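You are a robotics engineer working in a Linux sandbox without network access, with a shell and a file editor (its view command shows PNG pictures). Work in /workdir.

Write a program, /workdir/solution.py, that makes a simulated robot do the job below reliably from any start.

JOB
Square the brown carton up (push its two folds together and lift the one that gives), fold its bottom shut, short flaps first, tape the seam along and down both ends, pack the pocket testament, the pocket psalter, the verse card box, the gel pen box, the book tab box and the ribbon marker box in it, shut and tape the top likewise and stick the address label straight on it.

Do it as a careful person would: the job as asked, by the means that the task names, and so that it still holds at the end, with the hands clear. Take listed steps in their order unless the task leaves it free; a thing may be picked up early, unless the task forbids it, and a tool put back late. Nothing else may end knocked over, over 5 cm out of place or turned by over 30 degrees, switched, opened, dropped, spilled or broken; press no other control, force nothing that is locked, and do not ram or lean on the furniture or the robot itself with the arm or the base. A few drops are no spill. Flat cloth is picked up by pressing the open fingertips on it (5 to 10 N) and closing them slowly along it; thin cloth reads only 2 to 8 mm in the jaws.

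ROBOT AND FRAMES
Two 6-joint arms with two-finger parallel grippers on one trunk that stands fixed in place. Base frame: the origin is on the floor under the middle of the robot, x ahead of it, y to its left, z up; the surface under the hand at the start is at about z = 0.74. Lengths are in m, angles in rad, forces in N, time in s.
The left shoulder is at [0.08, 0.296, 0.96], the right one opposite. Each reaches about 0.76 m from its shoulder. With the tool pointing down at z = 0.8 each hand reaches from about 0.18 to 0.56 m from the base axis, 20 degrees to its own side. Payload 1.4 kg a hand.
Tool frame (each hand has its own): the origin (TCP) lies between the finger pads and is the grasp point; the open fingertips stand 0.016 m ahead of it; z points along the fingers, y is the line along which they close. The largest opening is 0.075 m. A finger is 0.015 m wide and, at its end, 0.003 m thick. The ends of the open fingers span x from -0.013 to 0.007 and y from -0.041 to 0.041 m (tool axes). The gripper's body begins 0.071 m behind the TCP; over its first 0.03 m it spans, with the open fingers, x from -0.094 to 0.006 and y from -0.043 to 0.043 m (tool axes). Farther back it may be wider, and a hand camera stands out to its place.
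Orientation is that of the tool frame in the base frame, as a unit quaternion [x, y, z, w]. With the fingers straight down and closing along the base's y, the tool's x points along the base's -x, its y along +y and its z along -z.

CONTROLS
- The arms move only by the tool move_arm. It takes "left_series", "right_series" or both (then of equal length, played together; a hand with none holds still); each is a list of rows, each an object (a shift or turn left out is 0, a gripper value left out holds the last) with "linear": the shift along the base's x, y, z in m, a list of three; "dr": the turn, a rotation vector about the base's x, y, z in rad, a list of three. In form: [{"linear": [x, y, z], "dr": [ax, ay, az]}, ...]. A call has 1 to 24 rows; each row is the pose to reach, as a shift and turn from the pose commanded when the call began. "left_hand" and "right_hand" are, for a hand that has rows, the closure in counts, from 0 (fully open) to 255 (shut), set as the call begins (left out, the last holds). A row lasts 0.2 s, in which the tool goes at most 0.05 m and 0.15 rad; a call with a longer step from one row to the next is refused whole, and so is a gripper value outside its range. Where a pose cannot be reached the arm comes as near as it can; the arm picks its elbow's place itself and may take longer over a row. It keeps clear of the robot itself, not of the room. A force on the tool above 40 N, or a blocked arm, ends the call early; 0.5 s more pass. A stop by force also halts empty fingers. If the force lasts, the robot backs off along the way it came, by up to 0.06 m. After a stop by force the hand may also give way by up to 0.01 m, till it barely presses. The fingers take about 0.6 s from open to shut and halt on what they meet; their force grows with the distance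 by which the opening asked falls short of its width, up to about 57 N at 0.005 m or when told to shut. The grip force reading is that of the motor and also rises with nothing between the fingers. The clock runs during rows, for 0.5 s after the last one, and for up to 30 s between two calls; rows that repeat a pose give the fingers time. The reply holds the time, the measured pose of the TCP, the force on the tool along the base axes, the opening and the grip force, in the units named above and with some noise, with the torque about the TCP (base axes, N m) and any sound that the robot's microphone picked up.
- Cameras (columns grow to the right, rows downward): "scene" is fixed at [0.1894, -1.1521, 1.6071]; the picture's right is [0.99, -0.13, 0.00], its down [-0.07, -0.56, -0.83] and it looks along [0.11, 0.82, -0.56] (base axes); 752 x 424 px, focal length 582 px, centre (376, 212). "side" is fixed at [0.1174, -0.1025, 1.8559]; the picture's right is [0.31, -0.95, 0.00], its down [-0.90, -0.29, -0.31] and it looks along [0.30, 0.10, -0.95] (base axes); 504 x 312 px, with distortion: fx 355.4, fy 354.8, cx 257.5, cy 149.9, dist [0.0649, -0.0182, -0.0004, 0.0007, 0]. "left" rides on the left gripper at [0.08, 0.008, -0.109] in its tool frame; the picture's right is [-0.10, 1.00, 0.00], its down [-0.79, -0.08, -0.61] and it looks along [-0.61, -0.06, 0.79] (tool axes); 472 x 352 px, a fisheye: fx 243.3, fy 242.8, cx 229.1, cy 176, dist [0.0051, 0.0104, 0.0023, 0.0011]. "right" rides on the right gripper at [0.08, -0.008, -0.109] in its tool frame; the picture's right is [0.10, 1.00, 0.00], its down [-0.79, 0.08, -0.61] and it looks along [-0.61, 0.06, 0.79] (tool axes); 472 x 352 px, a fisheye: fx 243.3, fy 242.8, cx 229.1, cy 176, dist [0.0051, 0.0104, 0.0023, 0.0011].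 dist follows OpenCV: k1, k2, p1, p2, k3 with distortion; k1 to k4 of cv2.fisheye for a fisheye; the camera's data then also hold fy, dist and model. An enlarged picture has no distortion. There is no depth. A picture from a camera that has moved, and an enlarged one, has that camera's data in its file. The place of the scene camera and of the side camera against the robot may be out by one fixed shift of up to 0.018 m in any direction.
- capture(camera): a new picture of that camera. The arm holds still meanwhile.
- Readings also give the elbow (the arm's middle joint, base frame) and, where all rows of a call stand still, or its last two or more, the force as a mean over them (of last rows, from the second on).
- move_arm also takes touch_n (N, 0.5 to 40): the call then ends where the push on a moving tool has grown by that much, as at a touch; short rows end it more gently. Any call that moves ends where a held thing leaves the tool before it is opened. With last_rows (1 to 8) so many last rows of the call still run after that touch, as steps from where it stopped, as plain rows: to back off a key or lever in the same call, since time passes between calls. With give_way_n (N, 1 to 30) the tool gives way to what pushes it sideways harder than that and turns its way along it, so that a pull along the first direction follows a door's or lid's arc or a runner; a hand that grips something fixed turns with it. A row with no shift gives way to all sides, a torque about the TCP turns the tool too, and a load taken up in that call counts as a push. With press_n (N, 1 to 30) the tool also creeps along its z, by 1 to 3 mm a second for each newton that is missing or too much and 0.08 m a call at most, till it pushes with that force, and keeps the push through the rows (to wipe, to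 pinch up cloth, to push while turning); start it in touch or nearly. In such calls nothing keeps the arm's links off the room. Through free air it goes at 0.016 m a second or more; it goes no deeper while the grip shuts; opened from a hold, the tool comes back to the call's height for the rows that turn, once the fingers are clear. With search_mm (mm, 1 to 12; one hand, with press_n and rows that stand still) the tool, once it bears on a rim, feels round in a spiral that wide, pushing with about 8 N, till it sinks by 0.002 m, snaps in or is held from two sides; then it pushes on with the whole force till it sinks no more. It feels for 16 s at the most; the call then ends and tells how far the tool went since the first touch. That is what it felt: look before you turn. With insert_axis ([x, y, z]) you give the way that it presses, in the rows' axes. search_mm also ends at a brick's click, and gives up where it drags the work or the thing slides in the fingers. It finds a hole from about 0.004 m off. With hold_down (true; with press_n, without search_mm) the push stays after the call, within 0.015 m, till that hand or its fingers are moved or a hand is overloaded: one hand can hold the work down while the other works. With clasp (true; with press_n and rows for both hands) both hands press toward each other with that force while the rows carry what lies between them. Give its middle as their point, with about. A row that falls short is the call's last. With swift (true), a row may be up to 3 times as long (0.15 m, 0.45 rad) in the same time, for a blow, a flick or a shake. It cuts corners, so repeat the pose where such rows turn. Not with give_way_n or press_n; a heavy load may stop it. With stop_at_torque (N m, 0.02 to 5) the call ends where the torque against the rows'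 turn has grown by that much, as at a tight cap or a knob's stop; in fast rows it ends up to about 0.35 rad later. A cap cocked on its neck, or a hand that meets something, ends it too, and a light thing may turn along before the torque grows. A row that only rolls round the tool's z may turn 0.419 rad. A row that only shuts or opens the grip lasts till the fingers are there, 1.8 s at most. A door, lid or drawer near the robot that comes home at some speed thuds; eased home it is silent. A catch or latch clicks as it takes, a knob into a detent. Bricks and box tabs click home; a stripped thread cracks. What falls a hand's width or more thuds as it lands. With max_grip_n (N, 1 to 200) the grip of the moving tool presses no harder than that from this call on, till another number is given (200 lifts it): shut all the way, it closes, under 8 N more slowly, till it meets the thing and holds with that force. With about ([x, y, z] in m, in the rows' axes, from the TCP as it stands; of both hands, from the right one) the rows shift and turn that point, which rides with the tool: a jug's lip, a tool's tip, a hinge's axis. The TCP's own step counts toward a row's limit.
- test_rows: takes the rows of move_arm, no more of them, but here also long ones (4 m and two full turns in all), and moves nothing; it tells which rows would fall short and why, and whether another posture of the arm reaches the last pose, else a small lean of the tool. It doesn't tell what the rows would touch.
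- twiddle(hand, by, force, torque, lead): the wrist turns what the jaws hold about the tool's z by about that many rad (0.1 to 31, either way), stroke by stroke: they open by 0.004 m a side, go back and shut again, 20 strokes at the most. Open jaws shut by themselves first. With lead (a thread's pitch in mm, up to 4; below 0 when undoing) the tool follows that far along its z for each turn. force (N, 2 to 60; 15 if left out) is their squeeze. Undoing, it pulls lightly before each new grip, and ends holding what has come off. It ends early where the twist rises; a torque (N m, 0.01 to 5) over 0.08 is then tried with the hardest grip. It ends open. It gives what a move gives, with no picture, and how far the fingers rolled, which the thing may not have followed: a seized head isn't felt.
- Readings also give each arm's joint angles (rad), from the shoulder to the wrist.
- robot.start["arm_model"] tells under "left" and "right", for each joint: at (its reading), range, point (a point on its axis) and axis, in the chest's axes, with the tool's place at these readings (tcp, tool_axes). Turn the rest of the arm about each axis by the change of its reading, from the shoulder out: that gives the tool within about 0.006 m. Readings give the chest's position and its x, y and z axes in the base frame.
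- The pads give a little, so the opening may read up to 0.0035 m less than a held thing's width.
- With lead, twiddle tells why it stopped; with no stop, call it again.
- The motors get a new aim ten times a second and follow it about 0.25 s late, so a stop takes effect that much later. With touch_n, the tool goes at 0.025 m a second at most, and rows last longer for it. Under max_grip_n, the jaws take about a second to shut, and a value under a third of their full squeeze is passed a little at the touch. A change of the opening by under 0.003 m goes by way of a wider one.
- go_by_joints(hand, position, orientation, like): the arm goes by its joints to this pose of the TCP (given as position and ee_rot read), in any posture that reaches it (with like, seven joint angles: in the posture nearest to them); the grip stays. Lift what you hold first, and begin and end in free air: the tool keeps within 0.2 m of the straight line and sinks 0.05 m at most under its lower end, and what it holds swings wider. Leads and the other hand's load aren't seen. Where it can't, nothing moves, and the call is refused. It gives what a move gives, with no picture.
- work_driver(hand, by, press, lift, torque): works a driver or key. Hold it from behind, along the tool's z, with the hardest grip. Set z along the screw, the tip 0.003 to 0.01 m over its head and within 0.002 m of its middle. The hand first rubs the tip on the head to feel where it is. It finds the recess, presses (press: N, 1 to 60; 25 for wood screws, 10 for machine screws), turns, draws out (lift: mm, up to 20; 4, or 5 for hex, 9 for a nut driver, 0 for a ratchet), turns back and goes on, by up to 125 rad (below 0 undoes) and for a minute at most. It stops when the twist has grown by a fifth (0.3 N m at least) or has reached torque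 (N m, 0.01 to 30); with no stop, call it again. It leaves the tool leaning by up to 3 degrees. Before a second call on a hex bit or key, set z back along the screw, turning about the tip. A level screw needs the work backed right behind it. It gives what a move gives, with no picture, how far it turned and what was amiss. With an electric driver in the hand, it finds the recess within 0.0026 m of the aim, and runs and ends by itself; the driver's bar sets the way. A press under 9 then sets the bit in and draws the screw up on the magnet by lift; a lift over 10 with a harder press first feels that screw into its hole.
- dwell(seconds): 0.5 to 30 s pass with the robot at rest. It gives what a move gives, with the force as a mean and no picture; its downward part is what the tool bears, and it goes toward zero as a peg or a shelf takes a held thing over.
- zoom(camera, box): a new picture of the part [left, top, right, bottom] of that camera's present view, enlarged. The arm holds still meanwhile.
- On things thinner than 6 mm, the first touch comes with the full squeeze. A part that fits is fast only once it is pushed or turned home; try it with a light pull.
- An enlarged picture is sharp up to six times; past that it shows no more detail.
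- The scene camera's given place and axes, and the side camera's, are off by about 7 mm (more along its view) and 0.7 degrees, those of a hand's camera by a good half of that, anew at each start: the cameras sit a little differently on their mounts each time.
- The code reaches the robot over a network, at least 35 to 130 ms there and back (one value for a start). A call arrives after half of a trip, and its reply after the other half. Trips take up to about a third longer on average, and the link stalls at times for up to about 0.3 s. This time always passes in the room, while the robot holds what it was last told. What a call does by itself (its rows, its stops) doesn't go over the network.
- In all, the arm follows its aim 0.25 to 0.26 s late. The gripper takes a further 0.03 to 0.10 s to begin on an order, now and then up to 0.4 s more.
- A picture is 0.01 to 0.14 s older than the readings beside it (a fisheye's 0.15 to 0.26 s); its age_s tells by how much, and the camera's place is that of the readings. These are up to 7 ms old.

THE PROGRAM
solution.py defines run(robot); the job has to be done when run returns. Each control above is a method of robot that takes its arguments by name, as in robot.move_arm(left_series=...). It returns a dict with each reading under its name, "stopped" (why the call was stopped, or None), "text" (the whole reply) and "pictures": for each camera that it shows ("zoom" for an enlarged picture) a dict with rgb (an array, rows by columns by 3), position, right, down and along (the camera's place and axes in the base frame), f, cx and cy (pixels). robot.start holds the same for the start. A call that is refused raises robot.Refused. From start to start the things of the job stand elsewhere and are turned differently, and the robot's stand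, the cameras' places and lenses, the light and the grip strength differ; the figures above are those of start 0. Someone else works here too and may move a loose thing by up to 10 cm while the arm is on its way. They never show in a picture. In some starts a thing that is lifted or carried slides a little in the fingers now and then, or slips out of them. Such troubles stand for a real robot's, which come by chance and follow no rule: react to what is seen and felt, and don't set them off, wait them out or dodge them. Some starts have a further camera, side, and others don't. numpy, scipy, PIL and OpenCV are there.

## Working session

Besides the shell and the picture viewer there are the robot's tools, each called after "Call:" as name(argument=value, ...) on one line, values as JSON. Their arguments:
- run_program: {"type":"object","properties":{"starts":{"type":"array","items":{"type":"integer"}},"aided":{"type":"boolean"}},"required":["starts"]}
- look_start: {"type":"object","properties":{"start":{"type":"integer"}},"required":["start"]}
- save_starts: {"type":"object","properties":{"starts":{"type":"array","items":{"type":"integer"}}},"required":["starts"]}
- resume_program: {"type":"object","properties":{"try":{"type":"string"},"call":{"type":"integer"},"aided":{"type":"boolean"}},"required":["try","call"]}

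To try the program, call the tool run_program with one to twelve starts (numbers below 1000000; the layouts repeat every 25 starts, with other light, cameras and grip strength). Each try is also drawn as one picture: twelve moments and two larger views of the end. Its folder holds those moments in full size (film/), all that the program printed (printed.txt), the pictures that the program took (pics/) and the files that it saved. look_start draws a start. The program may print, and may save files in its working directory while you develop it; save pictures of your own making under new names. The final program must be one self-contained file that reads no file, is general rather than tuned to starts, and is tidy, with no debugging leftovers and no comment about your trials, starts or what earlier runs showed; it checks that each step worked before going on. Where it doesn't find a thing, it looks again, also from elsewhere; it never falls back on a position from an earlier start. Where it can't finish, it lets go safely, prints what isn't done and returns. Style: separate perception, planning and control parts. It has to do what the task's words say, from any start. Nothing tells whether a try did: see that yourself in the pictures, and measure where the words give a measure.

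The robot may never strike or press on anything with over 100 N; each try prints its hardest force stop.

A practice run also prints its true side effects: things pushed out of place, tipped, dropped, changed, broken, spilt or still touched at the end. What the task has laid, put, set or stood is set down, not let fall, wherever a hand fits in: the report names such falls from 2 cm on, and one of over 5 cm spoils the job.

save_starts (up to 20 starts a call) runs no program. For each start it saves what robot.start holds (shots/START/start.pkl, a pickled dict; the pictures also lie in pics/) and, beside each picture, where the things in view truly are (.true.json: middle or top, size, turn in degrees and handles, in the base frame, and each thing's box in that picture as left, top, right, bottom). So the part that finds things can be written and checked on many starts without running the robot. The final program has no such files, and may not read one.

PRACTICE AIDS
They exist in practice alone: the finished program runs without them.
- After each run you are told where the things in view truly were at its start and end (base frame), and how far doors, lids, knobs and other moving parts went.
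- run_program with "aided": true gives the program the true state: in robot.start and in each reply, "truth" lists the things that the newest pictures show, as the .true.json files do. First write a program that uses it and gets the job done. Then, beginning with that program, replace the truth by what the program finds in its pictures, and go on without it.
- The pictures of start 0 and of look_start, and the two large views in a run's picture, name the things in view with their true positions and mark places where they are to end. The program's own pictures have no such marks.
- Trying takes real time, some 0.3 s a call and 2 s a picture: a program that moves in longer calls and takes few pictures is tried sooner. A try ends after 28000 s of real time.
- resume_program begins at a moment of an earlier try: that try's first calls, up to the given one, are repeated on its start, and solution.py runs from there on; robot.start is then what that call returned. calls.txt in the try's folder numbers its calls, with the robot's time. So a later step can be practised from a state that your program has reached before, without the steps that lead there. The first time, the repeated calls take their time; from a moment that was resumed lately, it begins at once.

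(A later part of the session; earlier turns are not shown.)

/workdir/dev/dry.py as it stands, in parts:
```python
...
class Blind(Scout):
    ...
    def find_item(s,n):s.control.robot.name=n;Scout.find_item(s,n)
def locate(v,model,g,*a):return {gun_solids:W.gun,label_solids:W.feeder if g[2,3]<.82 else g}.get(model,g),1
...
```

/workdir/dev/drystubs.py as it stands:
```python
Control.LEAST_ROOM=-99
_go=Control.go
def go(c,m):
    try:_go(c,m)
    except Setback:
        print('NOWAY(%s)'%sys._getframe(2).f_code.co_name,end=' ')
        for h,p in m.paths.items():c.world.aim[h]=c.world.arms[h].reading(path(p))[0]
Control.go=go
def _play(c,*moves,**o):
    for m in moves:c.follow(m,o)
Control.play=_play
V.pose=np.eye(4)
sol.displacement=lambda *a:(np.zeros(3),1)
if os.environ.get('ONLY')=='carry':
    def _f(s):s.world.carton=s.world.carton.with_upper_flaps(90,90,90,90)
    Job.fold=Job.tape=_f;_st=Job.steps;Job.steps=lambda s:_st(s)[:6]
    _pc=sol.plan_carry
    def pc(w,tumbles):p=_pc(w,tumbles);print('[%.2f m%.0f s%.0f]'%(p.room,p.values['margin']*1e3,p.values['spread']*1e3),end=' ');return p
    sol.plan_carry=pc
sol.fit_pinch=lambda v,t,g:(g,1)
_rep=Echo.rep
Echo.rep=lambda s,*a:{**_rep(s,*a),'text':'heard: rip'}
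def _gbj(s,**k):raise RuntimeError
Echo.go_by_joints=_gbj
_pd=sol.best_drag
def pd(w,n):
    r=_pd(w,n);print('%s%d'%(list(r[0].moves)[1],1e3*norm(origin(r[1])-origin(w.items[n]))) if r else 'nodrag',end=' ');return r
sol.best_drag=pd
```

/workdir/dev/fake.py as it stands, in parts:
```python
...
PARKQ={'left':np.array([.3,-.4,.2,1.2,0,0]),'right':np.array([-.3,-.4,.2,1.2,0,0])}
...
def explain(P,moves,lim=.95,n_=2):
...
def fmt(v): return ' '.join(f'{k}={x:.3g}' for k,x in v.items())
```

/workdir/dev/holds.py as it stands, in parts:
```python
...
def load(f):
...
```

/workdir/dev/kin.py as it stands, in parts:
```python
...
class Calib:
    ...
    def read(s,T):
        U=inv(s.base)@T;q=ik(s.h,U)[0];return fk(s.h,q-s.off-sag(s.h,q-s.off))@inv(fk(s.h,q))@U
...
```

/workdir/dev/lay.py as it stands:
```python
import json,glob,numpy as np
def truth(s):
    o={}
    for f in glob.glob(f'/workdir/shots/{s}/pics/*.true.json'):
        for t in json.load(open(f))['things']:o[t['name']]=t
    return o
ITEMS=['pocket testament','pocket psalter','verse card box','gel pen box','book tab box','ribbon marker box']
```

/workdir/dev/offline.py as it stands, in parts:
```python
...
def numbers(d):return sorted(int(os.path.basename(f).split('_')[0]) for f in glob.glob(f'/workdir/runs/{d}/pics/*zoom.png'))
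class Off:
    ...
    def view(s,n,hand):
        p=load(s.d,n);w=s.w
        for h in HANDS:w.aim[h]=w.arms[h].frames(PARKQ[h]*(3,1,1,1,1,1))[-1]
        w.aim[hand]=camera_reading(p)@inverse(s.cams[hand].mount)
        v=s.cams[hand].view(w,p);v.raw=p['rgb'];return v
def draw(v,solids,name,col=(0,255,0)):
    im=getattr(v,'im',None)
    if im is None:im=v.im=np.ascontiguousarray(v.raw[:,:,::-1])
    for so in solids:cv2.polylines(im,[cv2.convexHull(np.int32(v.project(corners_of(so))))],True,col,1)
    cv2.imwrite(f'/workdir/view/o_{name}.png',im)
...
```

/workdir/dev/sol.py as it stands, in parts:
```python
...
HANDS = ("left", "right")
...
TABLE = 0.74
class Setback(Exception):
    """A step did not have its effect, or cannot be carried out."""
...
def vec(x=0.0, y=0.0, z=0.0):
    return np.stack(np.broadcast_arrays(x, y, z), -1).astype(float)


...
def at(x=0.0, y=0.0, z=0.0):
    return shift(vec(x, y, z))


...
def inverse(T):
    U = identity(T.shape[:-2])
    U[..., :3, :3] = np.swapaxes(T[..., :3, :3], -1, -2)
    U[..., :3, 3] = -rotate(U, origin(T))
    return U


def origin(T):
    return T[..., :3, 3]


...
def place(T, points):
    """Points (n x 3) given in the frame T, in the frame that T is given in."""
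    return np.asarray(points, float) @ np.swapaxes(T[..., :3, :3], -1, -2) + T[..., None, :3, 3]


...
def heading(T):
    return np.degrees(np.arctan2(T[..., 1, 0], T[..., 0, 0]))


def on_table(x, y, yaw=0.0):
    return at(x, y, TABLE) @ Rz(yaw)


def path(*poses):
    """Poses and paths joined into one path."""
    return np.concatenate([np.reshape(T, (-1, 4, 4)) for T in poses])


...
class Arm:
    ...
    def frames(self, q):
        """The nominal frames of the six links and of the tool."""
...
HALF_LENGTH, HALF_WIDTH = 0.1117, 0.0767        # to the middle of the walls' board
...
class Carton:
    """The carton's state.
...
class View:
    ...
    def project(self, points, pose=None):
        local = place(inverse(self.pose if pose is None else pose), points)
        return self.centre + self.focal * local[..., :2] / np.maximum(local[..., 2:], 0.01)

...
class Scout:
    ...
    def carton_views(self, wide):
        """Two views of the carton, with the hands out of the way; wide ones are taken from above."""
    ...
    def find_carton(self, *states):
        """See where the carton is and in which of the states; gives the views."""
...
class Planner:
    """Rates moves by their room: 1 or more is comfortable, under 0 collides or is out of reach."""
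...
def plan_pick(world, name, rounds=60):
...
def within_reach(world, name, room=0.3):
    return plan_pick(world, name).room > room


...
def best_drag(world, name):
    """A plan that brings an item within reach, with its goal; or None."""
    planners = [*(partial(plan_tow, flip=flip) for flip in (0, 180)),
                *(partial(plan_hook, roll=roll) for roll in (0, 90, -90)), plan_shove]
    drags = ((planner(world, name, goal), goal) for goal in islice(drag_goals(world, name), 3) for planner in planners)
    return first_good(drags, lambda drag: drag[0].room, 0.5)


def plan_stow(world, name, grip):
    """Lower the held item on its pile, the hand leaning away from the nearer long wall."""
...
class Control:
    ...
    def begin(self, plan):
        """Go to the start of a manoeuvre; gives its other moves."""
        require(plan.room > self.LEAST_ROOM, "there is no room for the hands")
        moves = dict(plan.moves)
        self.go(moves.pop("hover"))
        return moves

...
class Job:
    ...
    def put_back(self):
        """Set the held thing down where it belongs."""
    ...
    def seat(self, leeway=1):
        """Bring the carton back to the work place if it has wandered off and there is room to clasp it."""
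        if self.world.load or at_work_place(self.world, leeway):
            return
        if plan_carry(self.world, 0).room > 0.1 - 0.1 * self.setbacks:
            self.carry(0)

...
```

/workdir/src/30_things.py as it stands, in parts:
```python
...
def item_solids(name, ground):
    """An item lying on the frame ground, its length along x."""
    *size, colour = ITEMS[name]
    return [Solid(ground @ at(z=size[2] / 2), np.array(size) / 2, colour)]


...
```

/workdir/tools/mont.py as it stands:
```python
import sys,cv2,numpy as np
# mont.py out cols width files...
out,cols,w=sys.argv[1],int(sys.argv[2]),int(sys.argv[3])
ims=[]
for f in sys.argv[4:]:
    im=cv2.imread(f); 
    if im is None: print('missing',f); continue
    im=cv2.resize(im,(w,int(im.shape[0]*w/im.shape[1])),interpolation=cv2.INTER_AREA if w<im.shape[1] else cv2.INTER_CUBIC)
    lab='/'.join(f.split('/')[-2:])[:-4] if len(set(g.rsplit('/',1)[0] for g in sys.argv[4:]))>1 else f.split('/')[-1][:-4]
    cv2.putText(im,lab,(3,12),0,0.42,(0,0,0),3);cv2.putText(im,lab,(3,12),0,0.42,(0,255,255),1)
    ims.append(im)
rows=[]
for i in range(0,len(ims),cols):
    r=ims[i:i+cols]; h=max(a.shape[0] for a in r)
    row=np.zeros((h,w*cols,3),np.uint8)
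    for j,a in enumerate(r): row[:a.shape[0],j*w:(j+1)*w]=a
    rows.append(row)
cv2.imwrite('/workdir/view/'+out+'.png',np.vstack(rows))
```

```bash
cd /workdir && sed -n '436,471p;518,600p' runs/108_start544/calls.txt | awk '{printf "%s:%s%s ",$1,int($2),substr($4,1,1)}'; echo; python3 - <<'E'
import json,glob,numpy as np
L=[]
for f in sorted(glob.glob('runs/108_start544/pics/*_zoom.json')):
    n=int(f[-13:-10]);j=json.load(open(f))
    if 480<n<690 and j['position'][2]<.93: print(n, np.round(j['position'],3), np.round(j['along'],2));L.append(f[:-4]+'png')
open('/tmp/l','w').write(' '.join(L))
E
python3 tools/mont.py a 5 300 $(cat /tmp/l)
```

```text
436:997m 437:998d 438:998z 439:1034m 440:1039m 441:1041m 442:1043m 443:1047m 444:1049m 445:1050m 446:1054m 447:1055d 448:1055z 449:1059m 450:1060d 451:1060z 452:1061m 453:1063m 454:1069m 455:1071m 456:1073d 457:1075m 458:1076g 459:1077g 460:1081m 461:1082d 462:1082z 463:1088m 464:1089d 465:1089z 466:1090m 467:1092m 468:1093d 469:1096m 470:1096g 471:1097g 518:1184z 519:1190m 520:1191m 521:1192d 522:1193z 523:1195m 524:1196d 525:1196z 526:1198m 527:1199m 528:1201d 529:1203m 530:1204g 531:1205g 532:1209m 533:1210d 534:1210z 535:1215m 536:1216d 537:1216z 538:1217m 539:1219m 540:1220d 541:1223m 542:1224g 543:1224g 544:1228m 545:1229d 546:1229z 547:1233m 548:1234d 549:1234z 550:1236m 551:1238m 552:1239d 553:1241m 554:1242g 555:1243g 556:1245m 557:1246d 558:1246z 559:1248m 560:1250d 561:1250z 562:1252m 563:1253m 564:1254m 565:1256d 566:1258m 567:1259g 568:1260g 569:1262m 570:1263d 571:1264z 572:1267m 573:1268d 574:1268z 575:1269m 576:1271m 577:1277m 578:1279m 579:1281d 580:1283m 581:1284g 582:1285g 583:1287m 584:1288d 585:1288z 586:1291m 587:1292d 588:1292z 589:1293m 590:1295m 591:1299m 592:1300m 593:1307m 594:1310m 595:1313m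 596:1314m 597:1316m 598:1319m 599:1320d 600:1320z 
483 [0.454 0.308 0.895] [ 0.99 -0.08 -0.13]
506 [0.562 0.289 0.854] [ 0.92 -0.32 -0.23]
517 [0.44  0.32  0.889] [ 0.89 -0.41 -0.18]
521 [0.562 0.295 0.86 ] [ 0.91 -0.34 -0.25]
533 [0.333 0.345 0.857] [ 0.95  0.12 -0.28]
558 [0.361 0.296 0.856] [ 0.95 -0.13 -0.28]
582 [0.563 0.289 0.855] [ 0.92 -0.31 -0.23]
595 [0.564 0.291 0.858] [ 0.92 -0.3  -0.24]
607 [0.564 0.294 0.858] [ 0.91 -0.33 -0.24]
619 [0.563 0.295 0.848] [ 0.93 -0.33 -0.18]
632 [0.567 0.292 0.856] [ 0.91 -0.34 -0.24]
647 [0.569 0.303 0.855] [ 0.9  -0.36 -0.22]
```

View /workdir/view/a.png

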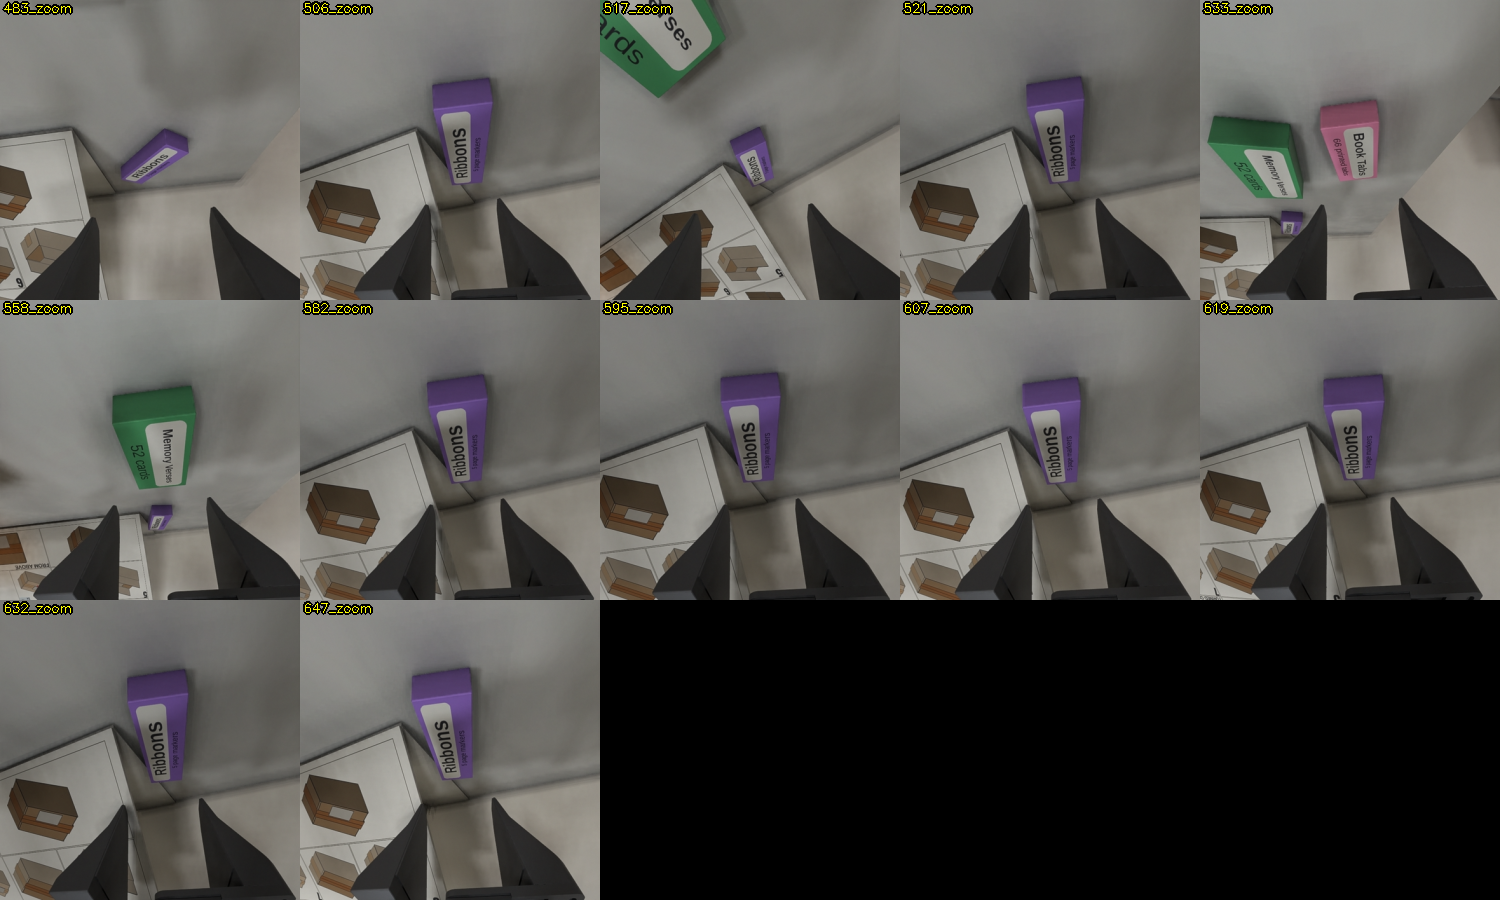

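```bash
cd /workdir && tools/ed <<'E'
sub('70','''        plan, berth = plan_stow(world, name, self.item_grip)
        moves = control.begin(plan)
''','''        plan, berth = plan_stow(world, name, self.item_grip)
        if plan.room <= control.LEAST_ROOM:
            self.lay_aside(name)
            raise Setback(f"there seems to be no room to stow the {name}")
        moves = control.begin(plan)
''')
sub('70','''    def draw_near(self, name):
        world, control = self.world, self.control
        self.scout.find_item(name)
        for _ in range(4):
            if within_reach(world, name, 0.3 - 0.3 * (self.mishaps[name] // 2)):
                return
            drag = best_drag(world, name)
''','''    def lay_aside(self, name):
        """Put the held item back, judge the carton afresh, and bring it to where it is best reached."""
        world = self.world
        ground = self.way_back[1].paths["left"] @ inverse(self.item_grip)
        self.put_back()
        world.items[name] = on_table(*origin(ground)[:2], heading(ground))
        self.item = self.item_grip = None
        self.mishaps[name] += 1
        self.scout.find_carton(replace(world.carton, wall=90, top=(0, 0, 0, 0)), thorough=True)
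        self.seat(leeway=0.1)

    def draw_near(self, name):
        """Drag an item that is out of reach, or that is awkward to reach and has given trouble."""
        world, control, mishaps = self.world, self.control, self.mishaps[name]
        self.scout.find_item(name)
        for _ in range(4):
            room = plan_pick(world, name).room
            if room > (0.7 if mishaps else PICK_ROOM):
                return
            drag = best_drag(world, name)
            if room > PICK_ROOM * (1 - mishaps // 2) and (drag is None or drag[0].room < PICK_ROOM):
                return
''')
sub('56','''def within_reach(world, name, room=0.3):
    return plan_pick(world, name).room > room
''','''def within_reach(world, name):
    return plan_pick(world, name).room > PICK_ROOM
''')
sub('56','''TIP_HEIGHT = 0.008 ''','''PICK_ROOM = 0.3                     # with less room than this, an item is first drawn nearer
TIP_HEIGHT = 0.008 ''')
sub('45','''    def find_carton(self, *states):
        """See where the carton is and in which of the states; gives the views."""
        states = self.unsettled = states or self.unsettled or [self.world.carton]
        for wide, reaches in ((False, (0.04, 0.14)), (True, (0.04, 0.25))):
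            views = self.carton_views(wide)
''','''    def find_carton(self, *states, thorough=False):
        """See where the carton is and in which of the states; gives the views."""
        states = self.unsettled = states or self.unsettled or [self.world.carton]
        for wide, reaches in ((False, (0.04, 0.14)), (True, (0.04, 0.25))):
            views = self.carton_views(wide) + (self.carton_views(not wide) if thorough else [])
''')
E
grep -n "within_reach" src/*.py; grep -n "find_carton" dev/dry*.py; sed -n 1,200p dev/dry.py | tail -42; cat tools/dry
```

```text
src/56_plan_goods.py:44:def within_reach(world, name):
src/56_plan_goods.py:72:                 if within_reach(world, name) or next(drag_goals(world, name), None) is not None), names[0])
class Echo:
    Refused=RuntimeError
    def __init__(s): s.start=pickle.load(open('/workdir/shots/10/start.pkl','rb'));s.t=0;s.name=None
    def rep(s,aim={}):
        w=J.world;r=dict(s.start,stopped=None,text='',time=s.t)
        for h in HANDS:
            T=aim.get(h,w.aim[h]);r[h+'_position']=origin(T);r[h+'_ee_rot']=Rotation.from_matrix(T[:3,:3]).as_quat();r[h+'_gripper_width']=max(ITEMS[s.name][1] if s.name and h=='left' else .022 if len(w.packed)<6 or J.bare or w.hold is not None else 0,w.opening[h])
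        return r
    def dwell(s,seconds): s.t+=seconds;return s.rep()
    def move_arm(s,**k):
        w=J.world;a={}
        for h in HANDS:
            if h+'_series' in k:
                r=k[h+'_series'][-1];T=twist([0,0,0]+r['dr'])@w.aim[h];T[:3,3]=origin(w.aim[h])+r['linear'];a[h]=T;n=len(k[h+'_series'])
        s.t+=.5+.2*n;return s.rep(a)
class V:
    def into(s,c):return s
    def disregard(s,x):return s
class Blind(Scout):
    n=0
    def glance(s,*a):s.n+=1;return V()
    def stayed(s,*a):s.n+=len(a[1]);return True
    def sights(s,*a):return True
    def calibrate(s):
        s.world.table_edge={2:.3,11:.3,16:.3,18:.3,22:.35}.get(int(sys.argv[1]),.2)
        w=s.world;w.arms,w.carton,w.fixed=W.arms,W.carton,W.fixed
    def overview(s,names):s.world.items.update({n:W.items[n] for n in names})
    def find_item(s,n):s.control.robot.name=n;Scout.find_item(s,n)
def locate(v,model,g,*a):return {gun_solids:W.gun,label_solids:W.feeder if g[2,3]<.82 else g}.get(model,g),1
sol.Scout=Blind;sol.locate=locate;sol.search=lambda v,m,g,*a:g;sol.coverage=lambda *a:np.array([1,0]);sol.fit_carton=lambda v,g,*a:(g,1);sol.fit_hold=lambda v,t,g:(g,1);sol.taped_shares=lambda *a:{}
if os.path.exists('/workdir/dev/drystubs.py'):exec(open('/workdir/dev/drystubs.py').read())
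_tune=Planner.tune;LIM=float(os.environ.get('LIM',0))
def tune(self,build,*a,**k):
    p=_tune(self,build,*a,**k);n=build.__qualname__.split('.')[0][5:]
    if p.room<LIM and n not in('pick','put_gun') and (n,self.world.carton.tumbles)!=('take_gun',3):print(f'{n}{self.world.carton.tumbles}.'+re.sub(r'\[[^\]]*\]','',fake.explain(self,p.moves,p.room+.01,1)),end=' ')
    return p
Planner.tune=tune;Job.TRIES=1;sol.print=lambda x:print('<%s>'%x,end=' ')
for s in map(int,sys.argv[1:]):
    W=fake.world(s%25,s);R=Echo();J=Job(R);t=time.time();print(s,origin(W.carton.ground)[:2],end=' ')
    for st in J.steps():
        if not J.attempt(*st):pickle.dump(J.world,open(f'/tmp/dry{s}.pkl','wb'));break
    print(''.join('AB'[PILES[n]>0] for n in J.world.packed),flush=True)
#!/bin/bash
/workdir/tools/build; OMP_NUM_THREADS=1 OPENBLAS_NUM_THREADS=1 python3 /workdir/dev/dry.py "$@"
```

```bash
cd /workdir && tools/build && sed 's/^Planner.tune=tune;Job.TRIES=1/_ps=sol.plan_stow;_k=[0]\ndef ps(*a):\n    p,b=_ps(*a);_k[0]+=1\n    return (p._replace(room=-1) if _k[0] in(3,5) else p),b\nsol.plan_stow=ps;Echo.go_by_joints=lambda s,**k:s.rep()\nPlanner.tune=tune;Job.TRIES=3/' dev/dry.py > dev/dry_aside.py && (OMP_NUM_THREADS=1 LIM=0.1 timeout 100 python3 dev/dry_aside.py 13 &
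OMP_NUM_THREADS=1 timeout 100 tools/py - <<'E'
from offline import *
o=Off('108_start544');w=o.w;name='ribbon marker box'
w.carton=Carton(on_table(.428,-.01,0),3,88,(90,)*4)
v=o.view(582,'left');g,q=locate([v],partial(item_solids,name),on_table(.7,.25),.06,90)
for h in HANDS:w.aim[h]=w.arms[h].frames(PARKQ[h])[-1]
w.items={name:g};p=plan_pick(w,name);print(origin(g),heading(g),q,'room',p.room,fmt(p.values),explain(Planner(w),p.moves,.9,3))
d=best_drag(w,name);print(d[0].room,fmt(d[0].values),origin(d[1])-origin(g))
E
wait)
```

```text
108_start544 q 0.6
[0.67  0.257 0.74 ] -12.854685917387899 0.4166666666666667 room 1.446365571021384 pitch=35 roll=0 
1.6296533219566034 pitch=36.7 along=0.00666 [-0.006  0.035  0.   ]
13 [0.395 0.111] carry0.near:r.free=0.01(body/gun) lower35 peel3.enter:r.free=-0.02(body/stand) peel3.enter:r.free=-0.03(body/stand) ABABAB
```

```bash
cd /workdir && cat dev/drystubs.py; grep -n "_ps" dev/dry_aside.py; head -5 dev/dry.py; sed -n 148,156p src/30_things.py; OMP_NUM_THREADS=1 timeout 100 tools/py - <<'E'
from offline import *
o=Off('108_start544');w=o.w;name='ribbon marker box'
v=o.view(582,'left');g,q=locate([v],partial(item_solids,name),on_table(.7,.25),.06,90)
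N=[n for n in numbers(o.d) if 570<n<600];print(N)
for n in (483,N[N.index(582)-1],582):
    v=o.view(n,'left');draw(v,item_solids(name,g),f'k{n}');s=w.fixed[1]
    for y in(-1,1):
        P=place(s.pose,np.linspace((-s.half[0],y*s.half[1],-s.half[2]),(-s.half[0],y*s.half[1],s.half[2]),60));P=P[P[:,2]>TABLE]
        for p in v.project(P):
            if np.abs(p).max()<2000:cv2.circle(v.im,tuple(np.int32(p)),2,(0,0,255),-1)
    cv2.imwrite(f'view/o_k{n}.png',v.im)
for h in HANDS:w.aim[h]=w.arms[h].frames(PARKQ[h])[-1]
w.carton=Carton(on_table(.428,-.01,0),3,88,(90,)*4)
w.items={name:g};p=plan_pick(w,name);print(explain(Planner(w),p.moves,2.5,9));print(np.degrees(w.arms['left'].errors[:6]),w.fixed[1])
E
python3 tools/mont.py a 3 450 view/o_k*.png
```

```text
Control.LEAST_ROOM=-99
_go=Control.go
def go(c,m):
    try:_go(c,m)
    except Setback:
        print('NOWAY(%s)'%sys._getframe(2).f_code.co_name,end=' ')
        for h,p in m.paths.items():c.world.aim[h]=c.world.arms[h].reading(path(p))[0]
Control.go=go
def _play(c,*moves,**o):
    for m in moves:c.follow(m,o)
Control.play=_play
V.pose=np.eye(4)
sol.displacement=lambda *a:(np.zeros(3),1)
if os.environ.get('ONLY')=='carry':
    def _f(s):s.world.carton=s.world.carton.with_upper_flaps(90,90,90,90)
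    Job.fold=Job.tape=_f;_st=Job.steps;Job.steps=lambda s:_st(s)[:6]
    _pc=sol.plan_carry
    def pc(w,tumbles):p=_pc(w,tumbles);print('[%.2f m%.0f s%.0f]'%(p.room,p.values['margin']*1e3,p.values['spread']*1e3),end=' ');return p
    sol.plan_carry=pc
sol.fit_pinch=lambda v,t,g:(g,1)
_rep=Echo.rep
Echo.rep=lambda s,*a:{**_rep(s,*a),'text':'heard: rip'}
def _gbj(s,**k):raise RuntimeError
Echo.go_by_joints=_gbj
_pd=sol.best_drag
def pd(w,n):
    r=_pd(w,n);print('%s%d'%(list(r[0].moves)[1],1e3*norm(origin(r[1])-origin(w.items[n]))) if r else 'nodrag',end=' ');return r
sol.best_drag=pd
41:_ps=sol.plan_stow;_k=[0]
43:    p,b=_ps(*a);_k[0]+=1
"""dry N...: the whole job on an echoing robot with ideal perception, per layout"""
import sys,os,re;sys.path.insert(0,'/workdir/dev')
import sol,pickle,lay,fake,time
from sol import *
class Echo:
def fixed_solids(flat):
    """The table, and a slanted keep-out zone behind the flat carton, where the sheet leans."""
    x, y, _ = origin(flat.ground @ at(y=-HALF_WIDTH))
    return [Solid(at(0.6, 0, TABLE - 0.1), vec(1.0, 1.5, 0.1)),
            Solid(on_table(x + 0.165, y) @ Ry(25) @ at(0.1, 0, 0.15), vec(0.1, 0.17, 0.15))]


@dataclass
class World:
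[573, 575, 579, 582, 591, 595]
hover:l.joint[0]=1.45[ -4  67 -46  34   6   9] hover:l.free[0]=1.96(finger/box) lower:l.joint[0]=1.84[ -4  71 -42  26   6   9] lower:l.free[0]=2.18(finger/fixed)
[ 0.281 -0.069 -0.074  0.881 -0.533 -0.871] Solid(pose=array([[ 0.906,  0.   ,  0.423,  0.77 ],
       [ 0.   ,  1.   ,  0.   , -0.015],
       [-0.423,  0.   ,  0.906,  0.834],
       [ 0.   ,  0.   ,  0.   ,  1.   ]]), half=array([0.1 , 0.17, 0.15]), colour=None, form='box')
```

View /workdir/view/a.png

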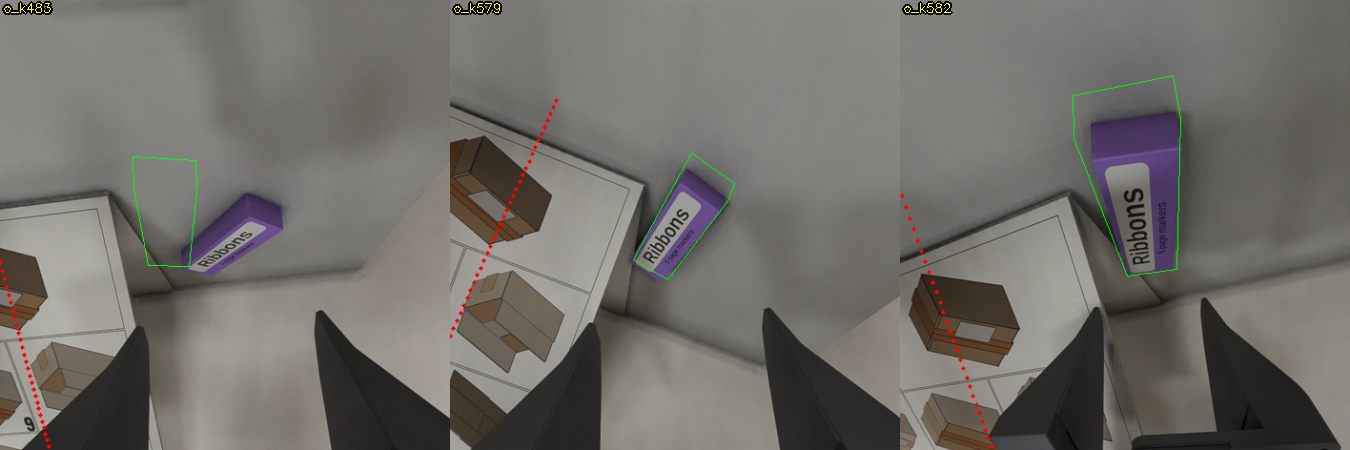

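```bash
cd /workdir && ls shots | tr '\n' ' ' | cut -c1-200; OMP_NUM_THREADS=1 timeout 100 tools/py - <<'E'
from fake import *
T=[]
for s in range(25):
    st=pickle.load(open(f'/workdir/shots/{s}/start.pkl','rb'));p=st['pictures']['scene'];w=world(s)
    x,y,_=origin(w.carton.ground@at(y=-HALF_WIDTH))
    X,Y=np.meshgrid(x+np.arange(.36,.06,-.002),y+np.arange(.36,-.36,-.002),indexing='ij')
    P=vec(X,Y,TABLE)-p['position'];d=P@p['along']
    im=cv2.remap(p['rgb'][:,:,::-1].copy(),np.float32(p['cx']+p['f']*(P@p['right'])/d),np.float32(p['cy']+p['f']*(P@p['down'])/d),cv2.INTER_LINEAR)
    for yy,c in((.17,(0,0,255)),(-.17,(0,0,255)),(.24,(255,0,0)),(-.24,(255,0,0))):cv2.circle(im,(int((.36-yy)/.002),int((.36-.165)/.002)),2,c,-1)
    cv2.putText(im,f'{s} x{x:.2f} y{y:.3f} h{heading(w.carton.ground):.0f} l{w.feeder[1,3]-y:.2f}',(2,145),0,.4,(0,255,255));T.append(im)
T+=[T[0]*0]*3
cv2.imwrite('/workdir/view/a.png',np.vstack([np.hstack(T[i:i+4]) for i in range(0,28,4)]))
E
```

```text
0 1 10 11 12 13 14 15 16 17 18 19 2 20 21 22 23 24 3 4 5 6 7 8 9 
```

View /workdir/view/a.png

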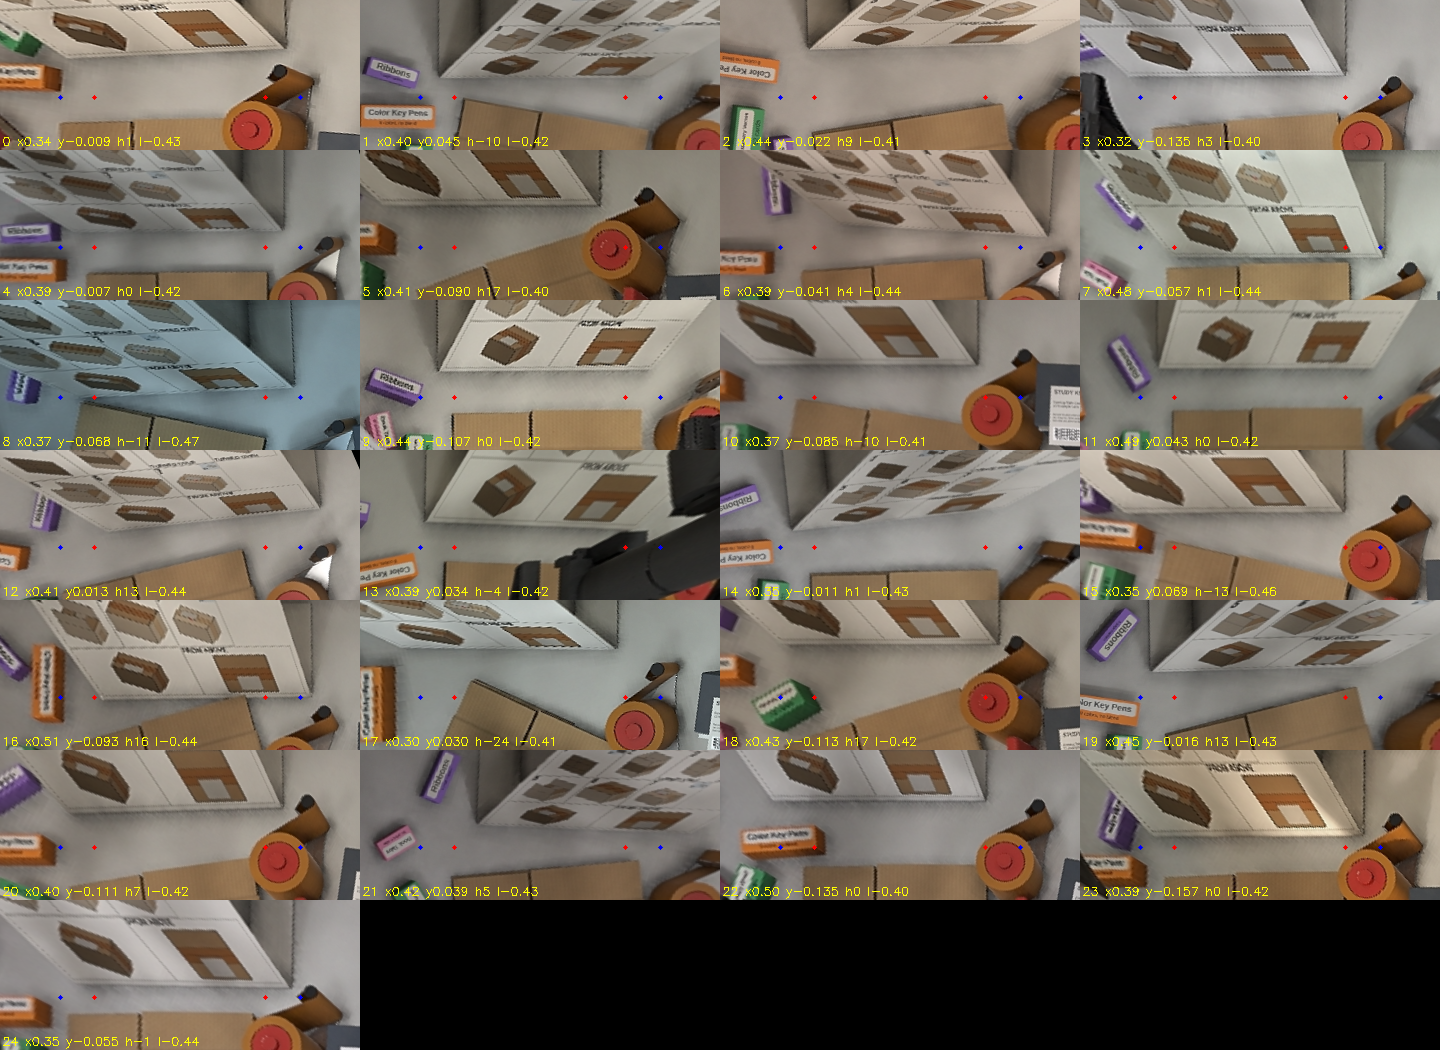

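```bash
cd /workdir && tools/ed <<'E'
sub('70','''        """Drag an item that is out of reach, or that is awkward to reach and has given trouble."""
        world, control, mishaps = self.world, self.control, self.mishaps[name]
        self.scout.find_item(name)
        for _ in range(4):
            room = plan_pick(world, name).room
            if room > (0.7 if mishaps else PICK_ROOM):
                return
            drag = best_drag(world, name)
            if room > PICK_ROOM * (1 - mishaps // 2) and (drag is None or drag[0].room < PICK_ROOM):
                return
''','''        world, control = self.world, self.control
        self.scout.find_item(name)
        for _ in range(4):
            if within_reach(world, name, 0.3 - 0.3 * (self.mishaps[name] // 2)):
                return
            drag = best_drag(world, name)
''')
sub('56','''def within_reach(world, name):
    return plan_pick(world, name).room > PICK_ROOM
''','''def within_reach(world, name, room=0.3):
    return plan_pick(world, name).room > room
''')
sub('56','''PICK_ROOM = 0.3                     # with less room than this, an item is first drawn nearer
''','')
sub('56','''                directions.remove(direction)        # it leads toward an edge of the table
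''','''                directions.remove(direction)        # it leads toward an edge of the table
            elif way[1] < -0.005 and near_sheet(world, goal):
                directions.remove(direction)
''')
sub('56','''def drag_goals(world, name):''','''def near_sheet(world, ground):
    """Whether fingers round an item there might meet the sheet, which can be wider than its keep-out zone."""
    _, sheet = world.fixed
    x, y, _ = origin(inverse(sheet.pose) @ ground)
    return x > -sheet.half[0] - 0.03 and y < sheet.half[1] + 0.14


def drag_goals(world, name):''')
E
tools/build; cat > /tmp/pk.py <<'E'
import sys;sys.path.insert(0,'/workdir/dev')
from fake import *
import sol
ns=sol.near_sheet
for s in range(int(sys.argv[1]),25,2):
    w=world(s,s);x,y,_=origin(w.carton.ground);w.table_edge={2:.3,11:.3,16:.3,18:.3,22:.35}.get(s,.2)
    w.carton=Carton(on_table(max(.41,w.table_edge+.11),max(min(-.03,y-.01),min(y-.1,.02)),3),3,89,(90,)*4);o=f'{s}:'
    far=[n for n in w.items if w.items[n][0,3]>.6 and not within_reach(w,n)]
    for n in far:
        v=replace(w,items={k:g for k,g in w.items.items() if k==n or (k in far and g[0,3]>w.items[n][0,3])})
        o+=f' {n[:6]} {origin(v.items[n])[:2]}'
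        for f in(lambda*a:False,ns):
            sol.near_sheet=f;d=best_drag(v,n)
            o+=' | '+(f'{list(d[0].moves)[1]} {d[0].room:.2f} {(1e3*(origin(d[1])-origin(v.items[n]))[:2]).round()}' if d else 'NONE')
    if far:print(o,flush=True)
E
export OMP_NUM_THREADS=1; timeout 110 python3 /tmp/pk.py 0 & timeout 110 python3 /tmp/pk.py 1; wait
```

```text
5: ribbon [0.678 0.293] | lower 0.90 [-57.  21.] | lower 0.90 [-57.  21.]
0: verse  [0.634 0.263] | hook 1.36 [-11.  60.] | hook 1.67 [-11.  60.]
7: ribbon [0.731 0.211] | hook 1.25 [-104.   38.] | hook 1.53 [-104.   38.]
2: gel pe [0.662 0.327] | hook 1.75 [-81.  29.] | hook 1.79 [-81.  29.]
9: ribbon [0.612 0.196] | hook 1.97 [-30.  53.] | hook 1.97 [-30.  53.]
17: verse  [0.637 0.426] | hook 1.71 [-86.   0.] | hook 1.68 [-86.   0.]
16: gel pe [0.694 0.162] | lower 1.44 [-57.  21.] | lower 1.52 [-57.  21.] ribbon [0.752 0.254] | hook 1.00 [-104.   87.] | hook 1.24 [-104.   87.]
19: ribbon [0.722 0.296] | lower 0.95 [-81.  29.] | lower 1.17 [-81.  29.]
21: ribbon [0.725 0.257] | lower 0.96 [-85.  71.] | lower 0.98 [-85.  71.]
18: gel pe [0.637 0.238] | hook 1.83 [-66.  55.] | hook 1.00 [-66.  55.] ribbon [0.756 0.249] | hook 0.97 [-175.   64.] | hook 1.01 [-175.   64.]
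20: ribbon [0.688 0.202] | lower 0.95 [-81.  29.] | lower 1.00 [-81.  29.]
22: gel pe [0.666 0.083] | hook 1.15 [-85.  71.] | hook 1.43 [-85.  71.] ribbon [0.739 0.265] | lower 1.41 [-66.  55.] | lower 1.29 [-66.  55.]
```

```bash
cd /workdir && sed -i 's/^_ps=sol.plan_stow/Control.LEAST_ROOM=-.9;_ps=sol.plan_stow/' dev/dry_aside.py; export OMP_NUM_THREADS=1; (LIM=0.1 timeout 100 python3 dev/dry_aside.py 13 &
timeout 100 tools/py - <<'E'
from offline import *
import sol
o=Off('108_start544');w=o.w;name='ribbon marker box';W=world(19)
w.carton=Carton(on_table(.428,-.01,0),3,88,(90,)*4)
v=o.view(483,'left');g,q=locate([v],partial(item_solids,name),W.items[name],.12,90);print(origin(g),heading(g),q)
for h in HANDS:w.aim[h]=w.arms[h].frames(PARKQ[h])[-1]
w.items={k:W.items[k] for k in('verse card box','book tab box')};w.items[name]=g;ns=sol.near_sheet
for f in(lambda*a:False,ns):
    sol.near_sheet=f;print([(1e3*(origin(t)-origin(g))[:2]).round().tolist() for t in islice(drag_goals(w,name),3)]);d=best_drag(w,name)
    print(list(d[0].moves)[1],d[0].room,fmt(d[0].values),origin(d[1])-origin(g))
for n in numbers(o.d):
    if 478<n<507:
        v=o.view(n,'left');t,q=locate([v],partial(item_solids,name),g,.12,90);print(n,origin(t),round(heading(t)),round(q,2))
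E
wait)
```

```text
[0.707 0.296 0.74 ] 142.4176302215223 0.711864406779661
[[-57.0, 21.0], [-61.0, 0.0], [-57.0, -21.0]]
lower 1.476502194450906 pitch=45.4 along=-0.0124 [-0.057  0.021  0.   ]
[[-57.0, 21.0], [-61.0, 0.0], [-66.0, 55.0]]
lower 1.2945215499208995 pitch=40.6 along=-0.0316 [-0.057  0.021  0.   ]
480 [0.811 0.284 0.74 ] 80 0.0
483 [0.702 0.302 0.74 ] 139 0.56
492 [0.775 0.281 0.74 ] 143 1.0
503 [0.68  0.251 0.74 ] 165 0.96
506 [0.68  0.254 0.74 ] 164 0.48
13 [0.395 0.111] carry0.near:r.free=0.01(body/gun) lower35 <pack the goods: there seems to be no room to stow the pocket psalter> <pack the goods: there seems to be no room to stow the ribbon marker box> peel3.enter:r.free=-0.02(body/stand) label3.out:r.joint=-0.16 label3.out:r.joint=-4.16 ABABAB
```

```bash
cd /workdir && export OMP_NUM_THREADS=1; for k in 0 1; do K=$k timeout 70 python3 - <<'E' &
import sys;sys.path.insert(0,'/workdir/dev')
from offline import *
import sol
o=Off('108_start544');w=o.w;name='ribbon marker box';W=world(19)
w.carton=Carton(on_table(.428,-.01,0),3,88,(90,)*4);g=on_table(.775,.281,143)
for h in HANDS:w.aim[h]=w.arms[h].frames(PARKQ[h])[-1]
w.items={k:W.items[k] for k in('verse card box','book tab box')};w.items[name]=g
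if os.environ['K']=='0':sol.near_sheet=lambda*a:False
d=best_drag(w,name);print(os.environ['K'],list(d[0].moves)[1],d[0].room,fmt(d[0].values),origin(d[1])-origin(g))
E
done; wait; tools/build solution.py; awk 'length>120' solution.py; diff dev/solution_108.py solution.py; cp solution.py dev/solution_109.py; tools/bak run109
```

```text
1 lower -0.1253574561682047 pitch=53.9 along=-0.038 [-0.136  0.     0.   ]
0 hook 1.2049285118688997 pitch=58.4 yaw=-47.3 roll=-80 [-0.128 -0.047  0.   ]
1024c1024
<     def find_carton(self, *states):
---
>     def find_carton(self, *states, thorough=False):
1028c1028
<             views = self.carton_views(wide)
---
>             views = self.carton_views(wide) + (self.carton_views(not wide) if thorough else [])
1995a1996,2002
> def near_sheet(world, ground):
>     """Whether fingers round an item there might meet the sheet, which can be wider than its keep-out zone."""
>     _, sheet = world.fixed
>     x, y, _ = origin(inverse(sheet.pose) @ ground)
>     return x > -sheet.half[0] - 0.03 and y < sheet.half[1] + 0.14
> 
> 
2007a2015,2016
>             elif way[1] < -0.005 and near_sheet(world, goal):
>                 directions.remove(direction)
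2711a2721,2723
>         if plan.room <= control.LEAST_ROOM:
>             self.lay_aside(name)
>             raise Setback(f"there seems to be no room to stow the {name}")
2720a2733,2743
> 
>     def lay_aside(self, name):
>         """Put the held item back, judge the carton afresh, and bring it to where it is best reached."""
>         world = self.world
>         ground = self.way_back[1].paths["left"] @ inverse(self.item_grip)
>         self.put_back()
>         world.items[name] = on_table(*origin(ground)[:2], heading(ground))
>         self.item = self.item_grip = None
>         self.mishaps[name] += 1
>         self.scout.find_carton(replace(world.carton, wall=90, top=(0, 0, 0, 0)), thorough=True)
>         self.seat(leeway=0.1)
```

```bash
cd /workdir && tools/ed <<'E'
sub('56','''            elif way[1] < -0.005 and near_sheet(world, goal):
                directions.remove(direction)
''','''            elif way[1] < -0.005 and near_sheet(world, goal):
                continue                            # toward the sheet, only a goal in front of it will do
''')
E
tools/build; export OMP_NUM_THREADS=1; for k in 0 1; do K=$k timeout 80 python3 - <<'E' &
import sys;sys.path.insert(0,'/workdir/dev')
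from offline import *
o=Off('108_start544');w=o.w;name='ribbon marker box';W=world(19)
w.carton=Carton(on_table(.428,-.01,0),3,88,(90,)*4);g=on_table(.775,.281,143) if os.environ['K']=='0' else on_table(.76,.32,100)
for h in HANDS:w.aim[h]=w.arms[h].frames(PARKQ[h])[-1]
w.items={k:W.items[k] for k in('verse card box','book tab box')};w.items[name]=g
print([(1e3*(origin(t)-origin(g))[:2]).round().tolist() for t in islice(drag_goals(w,name),6)])
d=best_drag(w,name);print(os.environ['K'],list(d[0].moves)[1],d[0].room,fmt(d[0].values),origin(d[1])-origin(g))
E
done; wait
```

```text
[[-186.0, 0.0], [-198.0, -72.0]]
1 hook 0.9764540393548647 pitch=56.7 yaw=-21.8 roll=60.5 [-0.186  0.     0.   ]
[[-128.0, 47.0], [-136.0, 0.0], [-198.0, -72.0]]
0 hook 0.5956408914945632 pitch=55.1 yaw=-45.8 roll=-68 [-0.198 -0.072  0.   ]
```

```bash
cd /workdir && tools/build solution.py; awk 'length>120' solution.py; cp solution.py dev/solution_109.py; tools/bak run109; python3 -c "import ast;ast.parse(open('solution.py').read())"; grep -c "" solution.py; tail -8 solution.py
```

```text
2831
        if set(undone) - {job.TIDY} or job.world.load or not job.attempt(name, step):
            undone.append(name)
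    if not undone:
        print("The carton is packed, taped and labelled.")
        return
    job.give_up()
    print("Not done: " + "; ".join(dict.fromkeys(undone)))
    print("Not packed: " + (", ".join(name for name in ITEMS if name not in job.world.packed) or "nothing"))
```

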